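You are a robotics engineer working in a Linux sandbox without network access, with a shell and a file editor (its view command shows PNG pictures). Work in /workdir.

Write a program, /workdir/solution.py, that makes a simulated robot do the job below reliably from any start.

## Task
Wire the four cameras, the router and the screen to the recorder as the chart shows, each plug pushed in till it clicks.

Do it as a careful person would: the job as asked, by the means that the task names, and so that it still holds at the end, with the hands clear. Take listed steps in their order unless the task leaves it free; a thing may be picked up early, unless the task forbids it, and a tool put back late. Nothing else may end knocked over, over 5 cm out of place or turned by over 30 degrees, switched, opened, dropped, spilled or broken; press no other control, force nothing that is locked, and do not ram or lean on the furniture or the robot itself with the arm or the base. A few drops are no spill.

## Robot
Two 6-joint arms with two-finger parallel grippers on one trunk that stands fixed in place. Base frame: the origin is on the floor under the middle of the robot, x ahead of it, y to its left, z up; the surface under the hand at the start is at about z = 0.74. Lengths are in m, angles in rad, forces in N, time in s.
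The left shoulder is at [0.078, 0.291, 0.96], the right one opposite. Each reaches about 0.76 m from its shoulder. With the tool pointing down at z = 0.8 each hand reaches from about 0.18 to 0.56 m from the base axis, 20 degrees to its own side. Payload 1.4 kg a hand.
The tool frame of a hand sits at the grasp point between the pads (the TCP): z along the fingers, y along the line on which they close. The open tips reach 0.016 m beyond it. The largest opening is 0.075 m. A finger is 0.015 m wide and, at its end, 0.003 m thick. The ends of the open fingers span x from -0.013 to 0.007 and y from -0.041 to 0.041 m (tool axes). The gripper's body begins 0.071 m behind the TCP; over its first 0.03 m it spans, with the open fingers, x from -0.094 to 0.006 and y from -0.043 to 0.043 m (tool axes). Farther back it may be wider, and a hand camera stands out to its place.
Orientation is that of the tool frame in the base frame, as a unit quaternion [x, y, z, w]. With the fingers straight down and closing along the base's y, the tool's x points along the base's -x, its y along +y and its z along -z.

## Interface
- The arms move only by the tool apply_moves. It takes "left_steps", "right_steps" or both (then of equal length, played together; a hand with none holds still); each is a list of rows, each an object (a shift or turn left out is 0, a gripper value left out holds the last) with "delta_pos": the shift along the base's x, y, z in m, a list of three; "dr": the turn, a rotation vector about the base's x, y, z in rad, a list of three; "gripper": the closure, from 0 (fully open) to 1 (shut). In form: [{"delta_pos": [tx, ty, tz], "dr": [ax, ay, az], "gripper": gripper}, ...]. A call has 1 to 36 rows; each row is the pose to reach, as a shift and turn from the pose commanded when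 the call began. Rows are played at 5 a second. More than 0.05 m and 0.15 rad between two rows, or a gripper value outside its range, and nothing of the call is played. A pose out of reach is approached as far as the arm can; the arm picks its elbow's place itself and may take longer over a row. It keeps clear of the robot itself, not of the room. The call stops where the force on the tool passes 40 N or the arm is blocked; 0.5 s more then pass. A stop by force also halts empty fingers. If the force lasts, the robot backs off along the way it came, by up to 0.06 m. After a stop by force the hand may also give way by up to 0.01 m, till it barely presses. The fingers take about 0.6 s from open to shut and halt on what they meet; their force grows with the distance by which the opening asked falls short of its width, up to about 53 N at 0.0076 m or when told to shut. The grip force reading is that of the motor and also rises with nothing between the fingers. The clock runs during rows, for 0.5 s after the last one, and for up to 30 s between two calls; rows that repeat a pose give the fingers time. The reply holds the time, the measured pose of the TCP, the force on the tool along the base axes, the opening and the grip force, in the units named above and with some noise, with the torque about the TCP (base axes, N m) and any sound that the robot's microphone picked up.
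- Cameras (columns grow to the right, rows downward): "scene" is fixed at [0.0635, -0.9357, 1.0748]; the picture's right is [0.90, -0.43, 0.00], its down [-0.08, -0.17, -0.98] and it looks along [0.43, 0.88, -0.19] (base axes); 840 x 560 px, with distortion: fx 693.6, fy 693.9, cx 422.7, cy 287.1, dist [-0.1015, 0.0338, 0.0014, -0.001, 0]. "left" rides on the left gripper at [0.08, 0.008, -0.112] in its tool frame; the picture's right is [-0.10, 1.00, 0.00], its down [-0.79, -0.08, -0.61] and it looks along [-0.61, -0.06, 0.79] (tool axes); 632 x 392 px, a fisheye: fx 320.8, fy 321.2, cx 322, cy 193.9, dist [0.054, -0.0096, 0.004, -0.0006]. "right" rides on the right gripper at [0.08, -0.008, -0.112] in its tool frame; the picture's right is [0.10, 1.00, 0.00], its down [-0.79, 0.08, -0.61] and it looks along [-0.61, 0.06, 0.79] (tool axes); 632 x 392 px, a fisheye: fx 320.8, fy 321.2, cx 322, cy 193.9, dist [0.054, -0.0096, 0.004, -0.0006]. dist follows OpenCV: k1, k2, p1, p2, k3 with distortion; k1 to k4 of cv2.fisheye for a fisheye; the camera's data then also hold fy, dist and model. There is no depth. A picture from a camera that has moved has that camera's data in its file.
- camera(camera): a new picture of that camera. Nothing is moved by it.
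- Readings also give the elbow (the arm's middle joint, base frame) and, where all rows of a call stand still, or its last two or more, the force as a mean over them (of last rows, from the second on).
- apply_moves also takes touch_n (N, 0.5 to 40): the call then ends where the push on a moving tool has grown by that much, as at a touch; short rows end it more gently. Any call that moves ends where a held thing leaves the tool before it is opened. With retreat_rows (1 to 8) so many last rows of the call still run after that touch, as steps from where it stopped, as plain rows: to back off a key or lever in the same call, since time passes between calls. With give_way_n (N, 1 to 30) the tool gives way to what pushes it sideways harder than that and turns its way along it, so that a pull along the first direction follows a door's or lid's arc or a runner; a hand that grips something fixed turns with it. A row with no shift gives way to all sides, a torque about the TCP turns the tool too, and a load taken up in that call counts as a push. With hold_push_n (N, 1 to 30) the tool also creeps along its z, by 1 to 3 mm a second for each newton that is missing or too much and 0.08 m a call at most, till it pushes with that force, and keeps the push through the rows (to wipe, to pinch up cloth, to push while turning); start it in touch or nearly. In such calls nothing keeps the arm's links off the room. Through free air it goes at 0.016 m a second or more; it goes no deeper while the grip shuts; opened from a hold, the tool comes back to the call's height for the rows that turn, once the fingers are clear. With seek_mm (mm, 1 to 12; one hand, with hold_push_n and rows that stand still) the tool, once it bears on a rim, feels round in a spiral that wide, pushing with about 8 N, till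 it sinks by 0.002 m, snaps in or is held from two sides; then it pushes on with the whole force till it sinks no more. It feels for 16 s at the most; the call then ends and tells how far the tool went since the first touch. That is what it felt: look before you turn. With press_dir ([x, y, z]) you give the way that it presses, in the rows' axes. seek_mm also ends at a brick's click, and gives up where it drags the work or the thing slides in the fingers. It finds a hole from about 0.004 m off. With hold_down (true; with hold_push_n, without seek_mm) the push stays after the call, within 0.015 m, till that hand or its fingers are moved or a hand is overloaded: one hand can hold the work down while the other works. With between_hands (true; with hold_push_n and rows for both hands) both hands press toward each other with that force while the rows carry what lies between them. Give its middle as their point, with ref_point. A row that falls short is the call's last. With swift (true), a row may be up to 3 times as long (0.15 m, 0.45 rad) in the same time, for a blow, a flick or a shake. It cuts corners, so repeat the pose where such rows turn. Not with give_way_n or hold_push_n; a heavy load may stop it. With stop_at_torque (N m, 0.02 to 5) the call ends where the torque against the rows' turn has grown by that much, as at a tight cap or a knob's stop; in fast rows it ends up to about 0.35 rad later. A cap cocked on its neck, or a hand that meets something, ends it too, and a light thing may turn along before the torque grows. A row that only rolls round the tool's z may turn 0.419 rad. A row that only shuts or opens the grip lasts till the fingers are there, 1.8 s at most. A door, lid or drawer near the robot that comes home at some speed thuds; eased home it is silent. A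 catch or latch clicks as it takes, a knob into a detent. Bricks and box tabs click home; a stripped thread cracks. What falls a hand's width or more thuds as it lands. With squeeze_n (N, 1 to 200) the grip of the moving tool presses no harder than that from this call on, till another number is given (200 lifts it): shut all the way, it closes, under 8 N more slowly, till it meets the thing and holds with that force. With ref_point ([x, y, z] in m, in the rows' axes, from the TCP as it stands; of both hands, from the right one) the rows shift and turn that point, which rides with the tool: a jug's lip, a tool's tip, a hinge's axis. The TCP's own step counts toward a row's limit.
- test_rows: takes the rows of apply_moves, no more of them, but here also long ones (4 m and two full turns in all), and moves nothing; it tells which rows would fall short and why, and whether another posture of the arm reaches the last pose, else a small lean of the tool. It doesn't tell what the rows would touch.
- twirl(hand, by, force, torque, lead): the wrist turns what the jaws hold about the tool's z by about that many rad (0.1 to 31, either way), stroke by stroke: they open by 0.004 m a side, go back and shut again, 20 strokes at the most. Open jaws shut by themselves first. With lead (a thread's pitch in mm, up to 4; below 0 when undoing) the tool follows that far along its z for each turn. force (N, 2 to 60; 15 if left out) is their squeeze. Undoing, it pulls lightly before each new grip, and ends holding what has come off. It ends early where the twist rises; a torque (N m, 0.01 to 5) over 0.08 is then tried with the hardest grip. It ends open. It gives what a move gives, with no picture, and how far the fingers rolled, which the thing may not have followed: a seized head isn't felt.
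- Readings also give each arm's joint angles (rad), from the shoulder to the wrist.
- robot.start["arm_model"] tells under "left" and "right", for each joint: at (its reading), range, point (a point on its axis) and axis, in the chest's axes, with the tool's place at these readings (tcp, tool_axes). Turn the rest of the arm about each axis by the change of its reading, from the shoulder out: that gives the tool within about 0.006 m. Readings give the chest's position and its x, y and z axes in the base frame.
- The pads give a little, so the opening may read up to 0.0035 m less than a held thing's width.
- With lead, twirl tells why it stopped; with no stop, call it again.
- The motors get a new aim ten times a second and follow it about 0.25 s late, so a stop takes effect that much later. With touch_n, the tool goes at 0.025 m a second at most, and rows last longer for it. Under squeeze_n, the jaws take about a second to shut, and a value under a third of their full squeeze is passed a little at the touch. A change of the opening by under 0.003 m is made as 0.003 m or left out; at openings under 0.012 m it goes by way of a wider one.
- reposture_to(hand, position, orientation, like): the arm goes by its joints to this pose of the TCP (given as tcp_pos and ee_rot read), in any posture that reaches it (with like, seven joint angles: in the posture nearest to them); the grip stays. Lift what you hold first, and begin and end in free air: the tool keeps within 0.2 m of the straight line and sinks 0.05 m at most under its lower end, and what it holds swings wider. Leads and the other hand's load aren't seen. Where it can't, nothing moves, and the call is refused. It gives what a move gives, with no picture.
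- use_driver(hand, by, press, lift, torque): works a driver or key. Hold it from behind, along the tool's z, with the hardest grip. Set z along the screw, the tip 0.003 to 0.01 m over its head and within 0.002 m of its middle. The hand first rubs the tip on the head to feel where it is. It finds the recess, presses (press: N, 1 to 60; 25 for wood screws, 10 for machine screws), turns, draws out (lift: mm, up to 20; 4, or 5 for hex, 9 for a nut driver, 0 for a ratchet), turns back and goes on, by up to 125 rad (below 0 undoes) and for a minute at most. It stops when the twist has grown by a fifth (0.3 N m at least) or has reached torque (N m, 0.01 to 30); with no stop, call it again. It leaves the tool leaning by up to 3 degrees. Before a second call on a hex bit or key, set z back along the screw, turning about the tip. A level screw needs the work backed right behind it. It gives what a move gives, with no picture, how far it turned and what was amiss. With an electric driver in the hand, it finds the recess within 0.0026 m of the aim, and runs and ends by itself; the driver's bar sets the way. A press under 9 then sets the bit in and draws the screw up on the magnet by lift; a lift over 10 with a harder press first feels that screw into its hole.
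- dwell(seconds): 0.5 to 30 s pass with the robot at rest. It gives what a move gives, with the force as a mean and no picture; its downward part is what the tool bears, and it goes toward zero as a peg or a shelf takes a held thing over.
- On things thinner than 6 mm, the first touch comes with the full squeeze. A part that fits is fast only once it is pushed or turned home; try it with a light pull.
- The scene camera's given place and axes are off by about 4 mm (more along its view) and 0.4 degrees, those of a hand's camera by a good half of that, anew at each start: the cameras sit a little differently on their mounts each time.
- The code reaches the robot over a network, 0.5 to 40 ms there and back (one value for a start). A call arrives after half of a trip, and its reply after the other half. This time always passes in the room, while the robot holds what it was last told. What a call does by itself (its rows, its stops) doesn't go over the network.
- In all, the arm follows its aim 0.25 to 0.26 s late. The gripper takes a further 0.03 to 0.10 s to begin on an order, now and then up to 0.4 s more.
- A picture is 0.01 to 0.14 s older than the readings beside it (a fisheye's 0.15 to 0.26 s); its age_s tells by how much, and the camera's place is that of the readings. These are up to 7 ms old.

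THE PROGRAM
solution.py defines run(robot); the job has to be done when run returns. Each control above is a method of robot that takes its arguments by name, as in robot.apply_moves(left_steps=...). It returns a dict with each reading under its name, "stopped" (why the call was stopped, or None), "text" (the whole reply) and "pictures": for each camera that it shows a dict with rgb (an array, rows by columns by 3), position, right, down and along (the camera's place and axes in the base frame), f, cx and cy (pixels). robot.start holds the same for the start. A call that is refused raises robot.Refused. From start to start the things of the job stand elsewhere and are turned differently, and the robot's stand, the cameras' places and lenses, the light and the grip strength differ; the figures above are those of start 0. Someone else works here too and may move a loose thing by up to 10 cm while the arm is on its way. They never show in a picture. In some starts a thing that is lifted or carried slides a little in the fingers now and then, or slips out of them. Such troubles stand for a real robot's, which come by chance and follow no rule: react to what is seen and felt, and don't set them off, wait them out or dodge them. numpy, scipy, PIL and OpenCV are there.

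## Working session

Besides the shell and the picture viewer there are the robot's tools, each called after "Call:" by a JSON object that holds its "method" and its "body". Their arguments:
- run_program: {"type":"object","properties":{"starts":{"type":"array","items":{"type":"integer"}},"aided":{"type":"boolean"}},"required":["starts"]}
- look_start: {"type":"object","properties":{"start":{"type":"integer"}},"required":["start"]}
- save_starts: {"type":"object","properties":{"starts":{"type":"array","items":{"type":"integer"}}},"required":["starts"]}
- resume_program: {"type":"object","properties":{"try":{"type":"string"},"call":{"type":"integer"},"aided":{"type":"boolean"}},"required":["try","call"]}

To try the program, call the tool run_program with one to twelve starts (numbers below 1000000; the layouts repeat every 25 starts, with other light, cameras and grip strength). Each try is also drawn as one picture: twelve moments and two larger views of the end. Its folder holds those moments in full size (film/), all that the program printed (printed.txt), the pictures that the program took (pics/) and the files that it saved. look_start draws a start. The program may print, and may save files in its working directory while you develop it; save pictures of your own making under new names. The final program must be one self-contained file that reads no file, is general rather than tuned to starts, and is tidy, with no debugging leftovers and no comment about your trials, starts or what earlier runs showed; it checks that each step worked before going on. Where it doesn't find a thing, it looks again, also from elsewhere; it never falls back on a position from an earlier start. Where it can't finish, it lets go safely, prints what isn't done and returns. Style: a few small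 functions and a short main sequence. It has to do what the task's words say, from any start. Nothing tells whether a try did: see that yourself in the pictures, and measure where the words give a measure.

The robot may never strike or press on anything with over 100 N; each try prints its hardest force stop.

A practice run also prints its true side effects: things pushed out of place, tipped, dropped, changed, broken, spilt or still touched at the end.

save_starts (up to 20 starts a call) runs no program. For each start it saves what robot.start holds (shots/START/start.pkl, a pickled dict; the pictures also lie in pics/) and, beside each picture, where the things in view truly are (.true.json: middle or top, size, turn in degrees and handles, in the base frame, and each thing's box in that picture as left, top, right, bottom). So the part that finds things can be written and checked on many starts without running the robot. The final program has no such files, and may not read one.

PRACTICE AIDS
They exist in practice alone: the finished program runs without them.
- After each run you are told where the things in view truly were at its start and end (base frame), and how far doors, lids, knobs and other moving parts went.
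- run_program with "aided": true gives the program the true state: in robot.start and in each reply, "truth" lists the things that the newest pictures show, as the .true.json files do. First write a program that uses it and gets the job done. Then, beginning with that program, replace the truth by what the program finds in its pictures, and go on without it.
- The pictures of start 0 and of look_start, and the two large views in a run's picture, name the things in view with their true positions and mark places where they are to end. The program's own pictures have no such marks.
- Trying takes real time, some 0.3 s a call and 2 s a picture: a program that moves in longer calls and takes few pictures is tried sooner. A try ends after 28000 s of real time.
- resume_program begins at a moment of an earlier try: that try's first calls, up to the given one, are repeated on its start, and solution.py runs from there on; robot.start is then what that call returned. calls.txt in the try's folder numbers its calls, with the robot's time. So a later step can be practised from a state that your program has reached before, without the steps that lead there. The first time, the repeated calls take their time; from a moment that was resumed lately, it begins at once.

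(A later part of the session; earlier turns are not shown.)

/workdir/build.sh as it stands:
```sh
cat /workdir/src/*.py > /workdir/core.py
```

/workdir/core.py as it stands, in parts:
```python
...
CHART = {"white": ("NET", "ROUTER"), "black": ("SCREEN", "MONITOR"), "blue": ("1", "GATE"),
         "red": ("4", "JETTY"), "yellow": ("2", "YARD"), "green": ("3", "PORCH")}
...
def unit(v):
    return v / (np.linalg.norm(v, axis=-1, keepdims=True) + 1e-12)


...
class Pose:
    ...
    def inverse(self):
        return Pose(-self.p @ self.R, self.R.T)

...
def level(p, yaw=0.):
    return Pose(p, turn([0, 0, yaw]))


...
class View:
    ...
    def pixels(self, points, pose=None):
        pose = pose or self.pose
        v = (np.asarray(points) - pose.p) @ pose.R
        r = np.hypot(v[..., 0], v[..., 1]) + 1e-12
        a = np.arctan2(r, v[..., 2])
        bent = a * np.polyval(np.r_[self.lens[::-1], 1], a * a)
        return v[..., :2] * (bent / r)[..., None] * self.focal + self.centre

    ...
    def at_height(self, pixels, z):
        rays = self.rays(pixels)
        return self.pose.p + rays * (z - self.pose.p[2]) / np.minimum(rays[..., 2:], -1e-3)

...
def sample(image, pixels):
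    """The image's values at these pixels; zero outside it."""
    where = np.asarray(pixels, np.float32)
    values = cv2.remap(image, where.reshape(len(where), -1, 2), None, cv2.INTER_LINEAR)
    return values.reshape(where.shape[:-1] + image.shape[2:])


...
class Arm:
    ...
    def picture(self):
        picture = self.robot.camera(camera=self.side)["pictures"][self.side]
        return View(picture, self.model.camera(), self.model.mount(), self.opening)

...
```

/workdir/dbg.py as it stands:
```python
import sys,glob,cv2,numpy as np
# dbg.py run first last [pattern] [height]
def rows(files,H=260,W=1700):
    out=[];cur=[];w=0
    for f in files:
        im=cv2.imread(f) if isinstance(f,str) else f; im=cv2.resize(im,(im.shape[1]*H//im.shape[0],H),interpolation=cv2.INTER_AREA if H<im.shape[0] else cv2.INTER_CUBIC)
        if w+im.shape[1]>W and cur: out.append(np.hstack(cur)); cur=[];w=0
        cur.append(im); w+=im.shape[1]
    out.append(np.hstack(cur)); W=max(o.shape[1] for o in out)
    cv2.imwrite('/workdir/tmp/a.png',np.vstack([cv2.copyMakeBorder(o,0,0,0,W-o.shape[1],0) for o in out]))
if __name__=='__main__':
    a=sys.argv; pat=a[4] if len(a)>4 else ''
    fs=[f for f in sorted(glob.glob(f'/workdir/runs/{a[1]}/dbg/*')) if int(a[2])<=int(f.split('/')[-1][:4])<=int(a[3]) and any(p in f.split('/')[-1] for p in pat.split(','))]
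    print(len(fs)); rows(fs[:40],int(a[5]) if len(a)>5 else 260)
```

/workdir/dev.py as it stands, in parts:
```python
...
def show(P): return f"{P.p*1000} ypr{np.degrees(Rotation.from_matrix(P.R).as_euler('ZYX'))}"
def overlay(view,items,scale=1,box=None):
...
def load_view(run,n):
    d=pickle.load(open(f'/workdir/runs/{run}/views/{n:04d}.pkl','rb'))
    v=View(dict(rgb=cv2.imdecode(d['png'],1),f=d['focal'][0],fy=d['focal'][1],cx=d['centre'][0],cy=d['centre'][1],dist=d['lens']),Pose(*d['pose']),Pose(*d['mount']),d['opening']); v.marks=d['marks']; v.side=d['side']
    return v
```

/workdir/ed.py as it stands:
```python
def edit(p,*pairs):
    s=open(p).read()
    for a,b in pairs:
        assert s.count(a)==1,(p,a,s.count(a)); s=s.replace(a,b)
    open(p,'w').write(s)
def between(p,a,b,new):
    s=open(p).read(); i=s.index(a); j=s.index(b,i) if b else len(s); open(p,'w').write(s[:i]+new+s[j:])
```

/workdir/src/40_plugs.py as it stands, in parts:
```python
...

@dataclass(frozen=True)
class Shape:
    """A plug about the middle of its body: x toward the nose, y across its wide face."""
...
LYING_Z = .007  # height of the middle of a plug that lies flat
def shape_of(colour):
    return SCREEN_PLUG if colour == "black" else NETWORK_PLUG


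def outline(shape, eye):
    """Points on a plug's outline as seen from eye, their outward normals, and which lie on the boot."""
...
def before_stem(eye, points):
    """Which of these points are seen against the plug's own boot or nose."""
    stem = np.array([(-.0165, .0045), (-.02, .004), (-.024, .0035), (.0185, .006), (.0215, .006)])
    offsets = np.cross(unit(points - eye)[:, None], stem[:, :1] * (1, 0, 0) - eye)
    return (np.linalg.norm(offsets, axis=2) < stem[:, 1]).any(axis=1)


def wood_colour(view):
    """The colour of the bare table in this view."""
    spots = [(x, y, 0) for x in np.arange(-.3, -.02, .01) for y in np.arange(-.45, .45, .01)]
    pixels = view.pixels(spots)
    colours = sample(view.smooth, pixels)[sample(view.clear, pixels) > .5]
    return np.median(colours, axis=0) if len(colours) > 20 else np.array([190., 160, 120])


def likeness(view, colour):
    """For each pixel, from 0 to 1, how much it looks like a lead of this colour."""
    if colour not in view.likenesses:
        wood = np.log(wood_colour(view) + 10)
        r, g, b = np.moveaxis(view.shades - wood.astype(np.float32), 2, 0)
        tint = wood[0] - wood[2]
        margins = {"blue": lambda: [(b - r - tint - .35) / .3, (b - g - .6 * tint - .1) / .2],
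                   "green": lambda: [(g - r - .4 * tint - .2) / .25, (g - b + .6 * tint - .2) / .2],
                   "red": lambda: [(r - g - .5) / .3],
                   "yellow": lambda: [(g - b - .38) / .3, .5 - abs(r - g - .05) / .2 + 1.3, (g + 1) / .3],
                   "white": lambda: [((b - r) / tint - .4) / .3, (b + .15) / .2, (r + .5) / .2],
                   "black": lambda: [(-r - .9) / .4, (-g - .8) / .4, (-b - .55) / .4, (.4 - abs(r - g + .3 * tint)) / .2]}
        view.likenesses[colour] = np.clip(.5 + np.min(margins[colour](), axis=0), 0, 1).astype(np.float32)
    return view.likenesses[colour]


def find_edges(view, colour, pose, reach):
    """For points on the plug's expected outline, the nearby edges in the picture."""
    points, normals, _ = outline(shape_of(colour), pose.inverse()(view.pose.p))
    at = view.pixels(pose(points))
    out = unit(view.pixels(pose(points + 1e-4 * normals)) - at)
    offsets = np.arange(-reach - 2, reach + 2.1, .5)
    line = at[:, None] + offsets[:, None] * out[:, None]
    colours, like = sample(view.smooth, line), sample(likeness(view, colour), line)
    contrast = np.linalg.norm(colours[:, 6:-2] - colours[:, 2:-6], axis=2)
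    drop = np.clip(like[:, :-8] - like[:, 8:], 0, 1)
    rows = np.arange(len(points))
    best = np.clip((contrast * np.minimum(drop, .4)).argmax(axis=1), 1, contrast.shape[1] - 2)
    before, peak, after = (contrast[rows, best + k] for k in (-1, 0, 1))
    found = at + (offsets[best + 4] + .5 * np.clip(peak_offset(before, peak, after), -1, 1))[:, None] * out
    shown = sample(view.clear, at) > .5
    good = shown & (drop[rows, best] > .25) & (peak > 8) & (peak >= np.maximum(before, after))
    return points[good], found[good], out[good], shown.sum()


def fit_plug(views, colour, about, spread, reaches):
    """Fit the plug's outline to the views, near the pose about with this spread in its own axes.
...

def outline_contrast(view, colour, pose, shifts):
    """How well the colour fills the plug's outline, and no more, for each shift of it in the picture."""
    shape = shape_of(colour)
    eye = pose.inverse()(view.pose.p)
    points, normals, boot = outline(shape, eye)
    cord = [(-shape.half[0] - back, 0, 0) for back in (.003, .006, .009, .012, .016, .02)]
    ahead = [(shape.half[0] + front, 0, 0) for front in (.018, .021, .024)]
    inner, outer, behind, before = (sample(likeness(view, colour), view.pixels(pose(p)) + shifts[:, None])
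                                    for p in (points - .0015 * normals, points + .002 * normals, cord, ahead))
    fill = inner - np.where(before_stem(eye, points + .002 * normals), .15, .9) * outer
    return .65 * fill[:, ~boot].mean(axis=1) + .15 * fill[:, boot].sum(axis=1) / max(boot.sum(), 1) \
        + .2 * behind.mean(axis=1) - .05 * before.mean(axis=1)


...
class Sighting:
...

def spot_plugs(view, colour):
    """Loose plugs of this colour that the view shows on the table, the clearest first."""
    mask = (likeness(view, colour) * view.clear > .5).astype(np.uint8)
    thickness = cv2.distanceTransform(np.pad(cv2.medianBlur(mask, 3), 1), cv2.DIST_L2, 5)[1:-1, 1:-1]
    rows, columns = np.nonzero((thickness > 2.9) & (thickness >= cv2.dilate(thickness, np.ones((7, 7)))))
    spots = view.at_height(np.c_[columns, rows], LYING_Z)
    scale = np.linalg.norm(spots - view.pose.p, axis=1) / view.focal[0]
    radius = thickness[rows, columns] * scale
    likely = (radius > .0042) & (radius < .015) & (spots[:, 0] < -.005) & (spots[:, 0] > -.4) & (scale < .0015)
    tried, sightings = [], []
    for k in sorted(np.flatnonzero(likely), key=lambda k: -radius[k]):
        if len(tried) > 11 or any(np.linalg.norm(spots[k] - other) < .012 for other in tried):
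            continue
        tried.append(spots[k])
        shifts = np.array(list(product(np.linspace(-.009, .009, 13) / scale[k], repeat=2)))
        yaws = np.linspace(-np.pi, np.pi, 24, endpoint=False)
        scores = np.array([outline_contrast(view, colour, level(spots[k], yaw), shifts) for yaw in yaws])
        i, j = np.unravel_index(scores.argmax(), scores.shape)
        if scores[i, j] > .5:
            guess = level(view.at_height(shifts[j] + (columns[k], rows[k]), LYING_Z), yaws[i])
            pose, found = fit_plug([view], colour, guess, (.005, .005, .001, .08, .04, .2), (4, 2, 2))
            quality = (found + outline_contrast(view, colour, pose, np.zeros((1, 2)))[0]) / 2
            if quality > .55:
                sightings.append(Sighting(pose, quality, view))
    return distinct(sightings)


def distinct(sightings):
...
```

View /workdir/tmp/a.png

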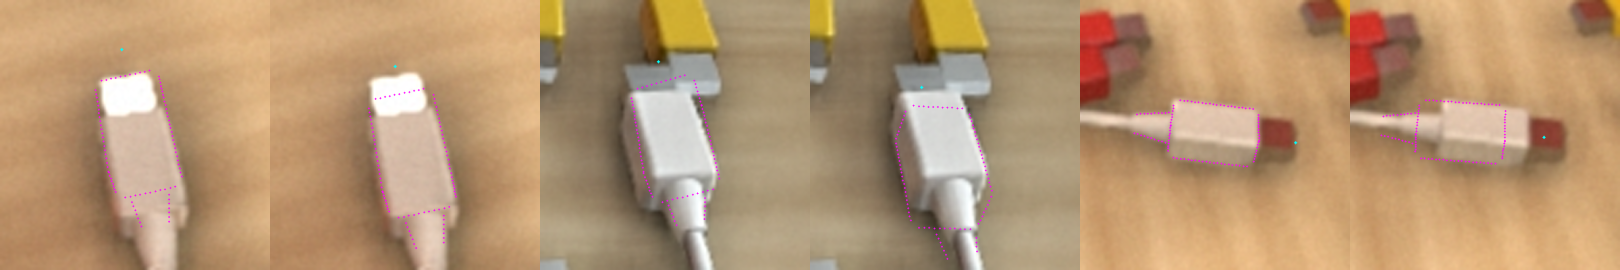

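```bash
cd /workdir && python - <<'E'
from ed import *
edit('src/40_plugs.py',("(b + .15) / .2, (r + .5) / .2]","(b + .4) / .2, (r + .75) / .2]"))
between('src/40_plugs.py',"def outline_contrast","@dataclass\nclass Sighting",'''def nose_contrast(view, shape, pose, shifts):
    """From 0 to 1, how much the metal nose, whatever it mirrors, stands out from what is beside it."""
    spine = np.array([(shape.half[0] + share * shape.nose, 0, .002) for share in (.55, .7, .85)])
    aside = .0105 * unit(np.cross((1, 0, 0), pose.inverse()(view.pose.p)))
    metal, *beside = (sample(view.shades, view.pixels(pose(spine + k * aside)) + shifts[:, None]) for k in (0, -1, 1))
    step = np.linalg.norm(beside - metal, axis=3).min(axis=0)
    return (step ** 2 / (step ** 2 + .02)).mean(axis=1)


def outline_contrast(view, colour, pose, shifts):
    """How well the colour fills the plug's outline, and no more, for each shift of it in the picture."""
    shape, eye = shape_of(colour), pose.inverse()(view.pose.p)
    points, normals, boot = outline(shape, eye)
    cord = [(-shape.half[0] - back, 0, 0) for back in (.003, .006, .009, .012, .016, .02)]
    ahead = [(shape.half[0] + front, 0, 0) for front in (.018, .021, .024)]
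    inner, outer, behind, before = (sample(likeness(view, colour), view.pixels(pose(p)) + shifts[:, None])
                                    for p in (points - .0015 * normals, points + .002 * normals, cord, ahead))
    fill = inner - np.where(before_stem(eye, points + .002 * normals) & ~boot, .15, .9) * outer
    return .55 * fill[:, ~boot].mean(axis=1) + .18 * fill[:, boot].sum(axis=1) / max(boot.sum(), 1) \\
        + .17 * behind.mean(axis=1) - .05 * before.mean(axis=1) + .12 * nose_contrast(view, shape, pose, shifts)


''')
edit('src/40_plugs.py',("np.linspace(-.009, .009, 13)","np.linspace(-.0105, .0105, 15)"))
E
sh build.sh; cat > t13.py <<'E'
from dev import *
for run,n in (('013_start4',84),('013_start4',82),('013_start4',80),('013_start4',37),('013_start4',39),('013_start4',21),('013_start9',16),('013_start9',39),('013_start9',120)):
    v=load_view(run,n); t=time.time(); print(n,[f'{s.pose.p*1000} {np.degrees(s.pose.heading):.0f} q{s.quality:.2f}' for s in spot_plugs(v,'white')],'%.1f'%(time.time()-t))
v=load_view('013_start4',18)
for c in CHART: print(c,[f'{s.pose.p*1000} {np.degrees(s.pose.heading):.0f} q{s.quality:.2f}' for s in spot_plugs(v,c)])
E
python t13.py
```

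```text
84 [] 1.8
82 ['[-206.    43.6    6.8] -101 q0.73'] 1.2
80 ['[-203.5   41.6    5.4] -91 q0.70'] 1.0
37 ['[-78.6  62.7   5.9] -72 q0.92', '[-172.3   14.6    5.9] -107 q0.60'] 2.2
39 ['[-79.4  61.4   6.4] -72 q0.92', '[-172.9   12.3    5.8] -106 q0.68'] 1.1
21 ['[-38.4  67.    5.3] -106 q0.91', '[-76.9  78.1   4.8] -106 q0.87'] 0.8
16 [] 1.6
39 ['[-74.1   0.5   4.3] -76 q0.94', '[-158.2  -15.5    6.4] -90 q0.64'] 2.0
120 ['[-181.   -22.4    6.2] -83 q0.93', '[-161.5   26.8    6.3] 164 q0.77'] 1.8
white ['[-36.4  68.5   5.5] -96 q0.83', '[-75.4  79.6   6. ] -112 q0.82', '[  3.2 167.1   6.6] -164 q0.71']
black ['[ -33.1 -132.5    6.5] 90 q0.81', '[ -72.9 -132.5    6.3] 90 q0.80']
blue ['[-217.9  107.5    6.7] -123 q0.84', '[-244.6  125.8    6.6] -115 q0.83']
red ['[-124.1   52.2    6.1] -92 q0.94', '[-164.6   54.4    6.1] -90 q0.93']
yellow ['[-167.1  -67.2    7. ] 100 q0.84', '[-125.7  -59.8    6.4] 95 q0.82']
green ['[-217.   -54.5    7.3] 104 q0.81', '[-254.1  -57.9    7.1] 109 q0.64']
```

```bash
cd /workdir && cat > t16.py <<'E'
from dev import *
import dbg
np.set_printoptions(precision=2)
ims=[]; f0=core.fit_plug
def fp(views,c,g,*a):
    r=f0(views,c,g,*a); v=views[0]; print(show(g),'->',show(r[0]),'%.2f'%r[1],outline_contrast(v,c,g,np.zeros((1,2))),outline_contrast(v,c,r[0],np.zeros((1,2))))
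    if g.p[0]<-.15:
        ims.append(overlay(v,[(c,g,'')],4,(g.p,(100,100)))); ims.append(overlay(v,[(c,r[0],'')],4,(g.p,(100,100))))
        rgb=v.rgb; v.rgb=np.dstack([likeness(v,c)*255]*3).astype(np.uint8); ims.append(overlay(v,[(c,r[0],'')],4,(g.p,(100,100)))); v.rgb=rgb
    return r
core.fit_plug=fp
for n in (84,37): spot_plugs(load_view('013_start4',n),'white')
dbg.rows(ims,270)
E
python t16.py
```

```text
[-366.1   170.91    7.  ] ypr[165.   0.   0.] -> [-368.41  171.22    8.16] ypr[175.69  -0.46   1.39] 0.49 [0.63] [0.46]
[-207.17   43.26    7.  ] ypr[75.  0.  0.] -> [-207.72   43.53    5.75] ypr[78.3   0.67  9.41] 0.41 [0.64] [0.62]
[-206.3   44.7    7. ] ypr[75.  0.  0.] -> [-207.67   43.98    6.02] ypr[78.76 -0.25 11.07] 0.44 [0.65] [0.62]
[-80.12  61.84   7.  ] ypr[-75.   0.   0.] -> [-78.6   62.71   5.87] ypr[-72.28  -0.3   -2.46] 0.87 [0.95] [0.97]
[-172.23   15.1     7.  ] ypr[-105.    0.    0.] -> [-172.33   14.61    5.89] ypr[-107.04    0.81   -9.5 ] 0.62 [0.54] [0.58]
[-113.4   154.29    7.  ] ypr[-135.    0.    0.] -> [-114.52  155.9     7.01] ypr[-123.31   -1.1    14.84] 0.43 [0.55] [0.27]
[-4.65 -5.27  7.  ] ypr[165.   0.   0.] -> [-1.99 -6.17  7.39] ypr[159.22   3.33  13.76] 0.28 [0.49] [0.36]
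[-95.43 298.79   7.  ] ypr[60.  0.  0.] -> [-93.43 306.18   7.55] ypr[69.46  0.57 -0.43] 0.25 [0.43] [0.45]
```

View /workdir/tmp/a.png

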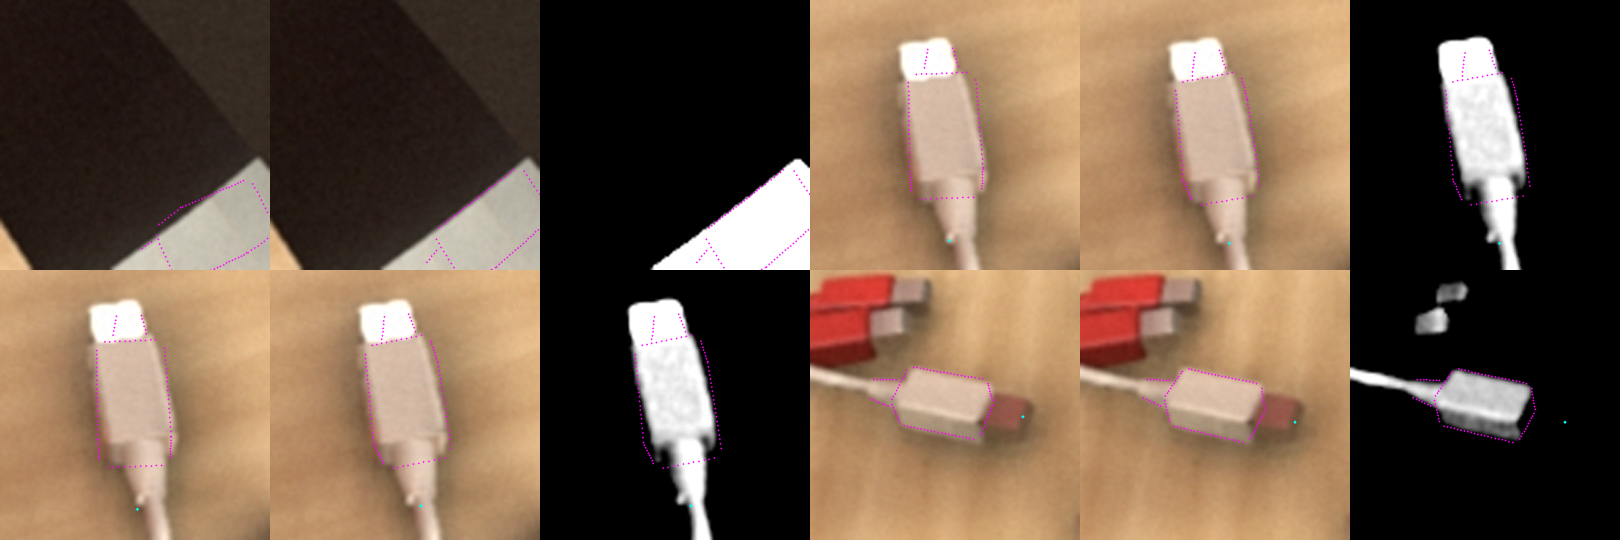

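```bash
cd /workdir && python - <<'E'
from ed import *
between('src/40_plugs.py',"def likeness","def find_edges",'''def paleness(r, g, b, tint):
    """How far each pixel is on the way from the yellowish wood around it (0) to grey (1)."""
    pale = (b - g) / tint
    wood = ((abs(pale) < .45) & (abs(r - g) < .15) & (g > -.8)).astype(np.float32)
    around = [cv2.blur(cv2.blur(layer, (41, 41)), (41, 41)) for layer in (pale * wood, wood)]
    return pale - around[0] / (around[1] + .02)


def likeness(view, colour):
    """For each pixel, from 0 to 1, how much it looks like a lead of this colour."""
    if colour not in view.likenesses:
        wood = np.log(wood_colour(view) + 10).astype(np.float32)
        r, g, b = np.moveaxis(view.shades - wood, 2, 0)
        tint = wood[0] - wood[2]
        margins = {"blue": lambda: [(b - r - tint - .35) / .3, (b - g - .6 * tint - .1) / .2],
                   "green": lambda: [(g - r - .4 * tint - .2) / .25, (g - b + .6 * tint - .2) / .2],
                   "red": lambda: [(r - g - .5) / .3],
                   "yellow": lambda: [(g - b - .38) / .3, 1.8 - abs(r - g - .05) / .2, (g + 1) / .3],
                   "white": lambda: [(paleness(r, g, b, .3) - .28) / .25, (b + .4) / .2, (r + .7) / .2, (.3 - r + g) / .1],
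                   "black": lambda: [(-r - .9) / .4, (-g - .8) / .4, (-b - .55) / .4, 2 - abs(r - g + .3 * tint) / .2]}
        view.likenesses[colour] = np.clip(.5 + np.min(margins[colour](), axis=0), 0, 1).astype(np.float32)
    return view.likenesses[colour]


'''.replace("def paleness(r, g, b, tint):","def paleness(r, g, b):").replace("(b - g) / tint","(b - g) / .3").replace("paleness(r, g, b, .3)","paleness(r, g, b)"))
edit('src/40_plugs.py',("(.003, .006, .009, .012, .016, .02)]","(.004, .009, .014, .017, .02, .023)]"),("- .05 * before","- .12 * before"),("if quality > .55:","if quality > .55 and pose.p[0] < -.005:"))
E
sh build.sh; python t13.py; cat > t16.py <<'E'
from dev import *
import dbg
ims=[]
for run,n in (('013_start4',86),('013_start4',37),('013_start9',16),('013_start9',39),('012_start0',18),('012_start0',20)):
    v=load_view(run,n)
    G=lambda a: cv2.cvtColor((np.clip(a,0,1)*255).astype(np.uint8),cv2.COLOR_GRAY2BGR)
    ims+= [x[::-1,::-1][100:,100:550].copy() for x in (v.rgb[:,:,::-1],G(likeness(v,'white')))]
dbg.rows(ims,230,1440)
E
python t16.py
```

```text
84 ['[-207.4   42.4    5.2] 81 q0.58'] 1.5
82 ['[-205.6   43.7    6.3] -97 q0.87'] 0.9
80 ['[-205.8   42.7    5.7] -98 q0.78'] 0.5
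37 ['[-78.8  62.7   6. ] -73 q0.89', '[-172.4   14.5    5.8] -107 q0.80'] 1.0
39 ['[-79.4  61.4   6.4] -73 q0.90', '[-172.8   12.3    5.7] -105 q0.87'] 1.4
21 ['[-38.4  67.    5.2] -106 q0.89', '[-76.9  78.    4.7] -106 q0.89'] 1.0
16 ['[-39.2  26.4   7.3] -104 q0.69'] 1.1
39 ['[-74.1   0.4   4.3] -76 q0.94', '[-155.8  -10.     6.7] -86 q0.69'] 1.2
120 ['[-180.7  -22.3    5.9] -83 q0.91', '[-161.6   26.8    6.3] 164 q0.75'] 0.7
white ['[-36.1  68.3   5.3] -95 q0.88', '[-75.6  79.6   6.2] -112 q0.86']
black ['[ -33.1 -132.5    6.5] 90 q0.81', '[ -73.1 -132.3    6.5] 90 q0.79']
blue ['[-217.8  107.6    6.5] -123 q0.84', '[-244.5  125.9    6.5] -115 q0.83']
red ['[-124.1   52.2    6.1] -92 q0.94', '[-164.6   54.4    6.1] -90 q0.93']
yellow ['[-167.1  -67.2    7. ] 100 q0.84', '[-125.7  -59.8    6.4] 95 q0.82']
green ['[-217.   -54.5    7.3] 104 q0.81', '[-254.1  -57.9    7.1] 109 q0.64']
```

View /workdir/tmp/a.png

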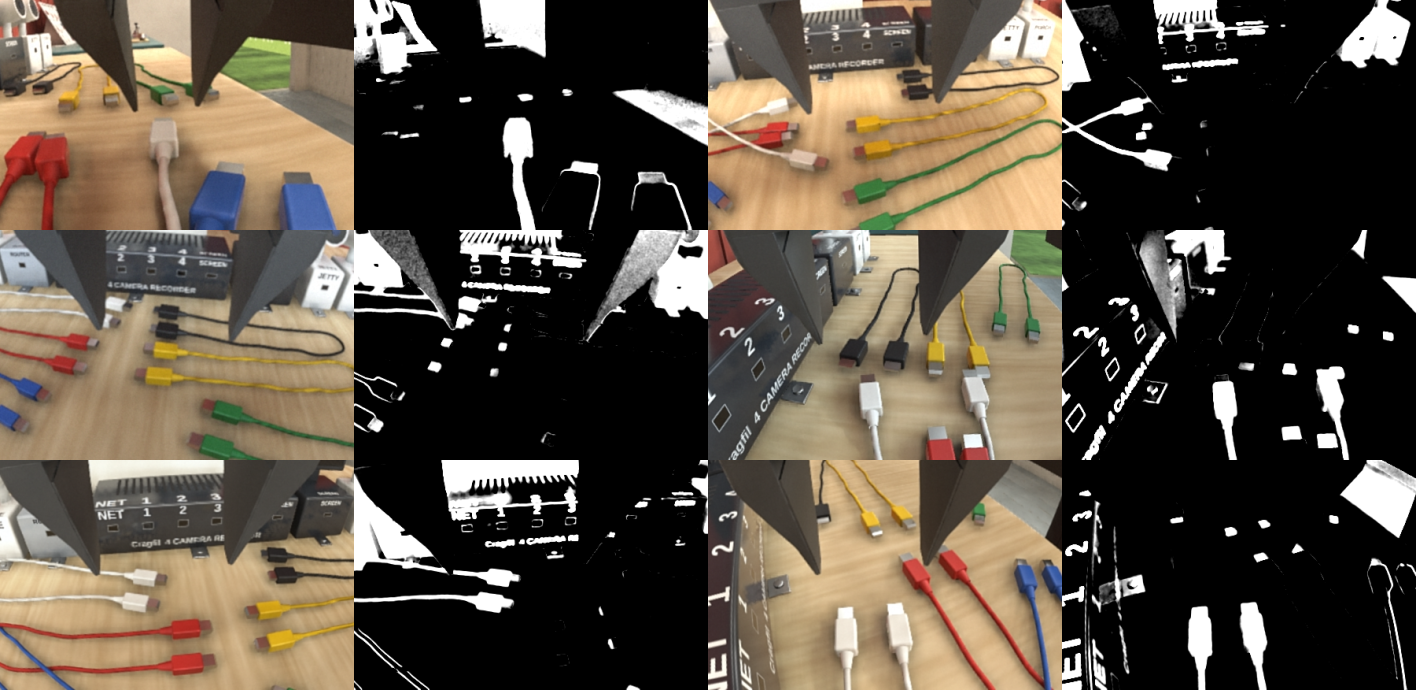

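```bash
cd /workdir && python - <<'E'
from ed import *
between('src/40_plugs.py',"        i, j = np.unravel_index(scores.argmax()","    return distinct(sightings)",'''        best = scores.max(axis=1).argmax()
        opposite = max((best + np.arange(11, 14)) % 24, key=lambda i: scores[i].max())
        for i in (best, opposite):
            if scores[i].max() > max(.5, scores.max() - .15):
                guess = level(view.at_height(shifts[scores[i].argmax()] + (columns[k], rows[k]), LYING_Z), yaws[i])
                sightings.append(sight(view, colour, guess))
''')
edit('src/40_plugs.py',("    return distinct(sightings)\n","    return distinct([s for s in sightings if s.quality > .55 and s.pose.p[0] < -.005])\n"),
("def spot_plugs(",'''def sight(view, colour, guess):
    pose, found = fit_plug([view], colour, guess, (.005, .005, .001, .08, .04, .2), (4, 2, 2))
    return Sighting(pose, (found + outline_contrast(view, colour, pose, np.zeros((1, 2)))[0]) / 2, view)


def spot_plugs('''))
E
sh build.sh; cat > t16.py <<'E'
from dev import *
np.set_printoptions(precision=2)
f0=core.sight
def fp(v,c,g):
    r=f0(v,c,g); print(show(g),'->',show(r.pose),'%.2f'%r.quality,outline_contrast(v,c,g,np.zeros((1,2))),outline_contrast(v,c,r.pose,np.zeros((1,2)))); return r
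core.sight=fp
v=load_view('013_start4',84); spot_plugs(v,'white'); fp(v,'white',level((-.207,.043,.0065),-1.7))
spot_plugs(load_view('012_start0',20),'white')
E
python t16.py
```

```text
[-367.14  170.      7.  ] ypr[165.   0.   0.] -> [-365.82  170.36    7.76] ypr[165.59  -2.45  -3.19] 0.41 [0.62] [0.59]
[-369.62  170.01    7.  ] ypr[0. 0. 0.] -> [-368.49  171.38    8.01] ypr[-3.94  3.24 -2.4 ] 0.49 [0.61] [0.45]
[-206.79   44.53    7.  ] ypr[75.  0.  0.] -> [-208.15   41.45    3.63] ypr[79.89  0.17  8.93] 0.57 [0.74] [0.65]
[-207.8    41.25    7.  ] ypr[-105.    0.    0.] -> [-208.     37.45    5.98] ypr[-98.01   1.58  -6.75] 0.63 [0.69] [0.81]
[-206.76   43.17    7.  ] ypr[75.  0.  0.] -> [-207.36   42.38    5.18] ypr[80.86 -1.17  6.1 ] 0.58 [0.73] [0.61]
[-208.18   43.62    7.  ] ypr[-105.    0.    0.] -> [-207.22   42.43    5.52] ypr[-98.57   1.03  -7.31] 0.85 [0.71] [0.98]
[-206.84   37.78    7.  ] ypr[90.  0.  0.] -> [-207.32   35.11    6.87] ypr[87.64 -0.73  7.1 ] 0.54 [0.68] [0.61]
[-208.19   38.2     7.  ] ypr[-105.    0.    0.] -> [-207.89   38.25    6.27] ypr[-98.5    1.29  -6.34] 0.64 [0.68] [0.85]
[-205.26   55.99    7.  ] ypr[75.  0.  0.] -> [-205.69   54.5     7.05] ypr[71.95  0.08  3.36] 0.38 [0.58] [0.6]
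[-207.    43.     6.5] ypr[-97.4   0.    0. ] -> [-207.94   40.72    2.3 ] ypr[-98.81   0.59  -5.19] 0.86 [0.99] [0.98]
[-326.38  160.67    7.  ] ypr[-135.    0.    0.] -> [-325.92  161.73    8.07] ypr[-131.06   -0.17   -0.98] 0.44 [0.7] [0.53]
[-325.67  171.69    7.  ] ypr[30.  0.  0.] -> [-327.78  170.15    7.27] ypr[ 25.54  -0.56 -12.34] 0.46 [0.52] [0.58]
[-55.67  77.49   7.  ] ypr[-105.    0.    0.] -> [-56.45  75.72   4.54] ypr[-106.91   -0.94    2.7 ] 0.89 [0.99] [0.99]
[-56.09  76.14   7.  ] ypr[-105.    0.    0.] -> [-56.45  75.67   4.48] ypr[-106.92   -0.78    2.53] 0.89 [0.99] [0.99]
[-94.28  89.73   7.  ] ypr[-105.    0.    0.] -> [-94.5   88.34   5.66] ypr[-107.59   -0.36   -0.55] 0.79 [0.94] [0.97]
[-94.36  88.32   7.  ] ypr[-105.    0.    0.] -> [-94.51  88.32   5.62] ypr[-107.61   -0.02   -0.26] 0.78 [0.97] [0.97]
[-97.12  79.29   7.  ] ypr[-105.    0.    0.] -> [-98.45  77.95   5.15] ypr[-107.26   -0.28   -7.95] 0.56 [0.65] [0.66]
```

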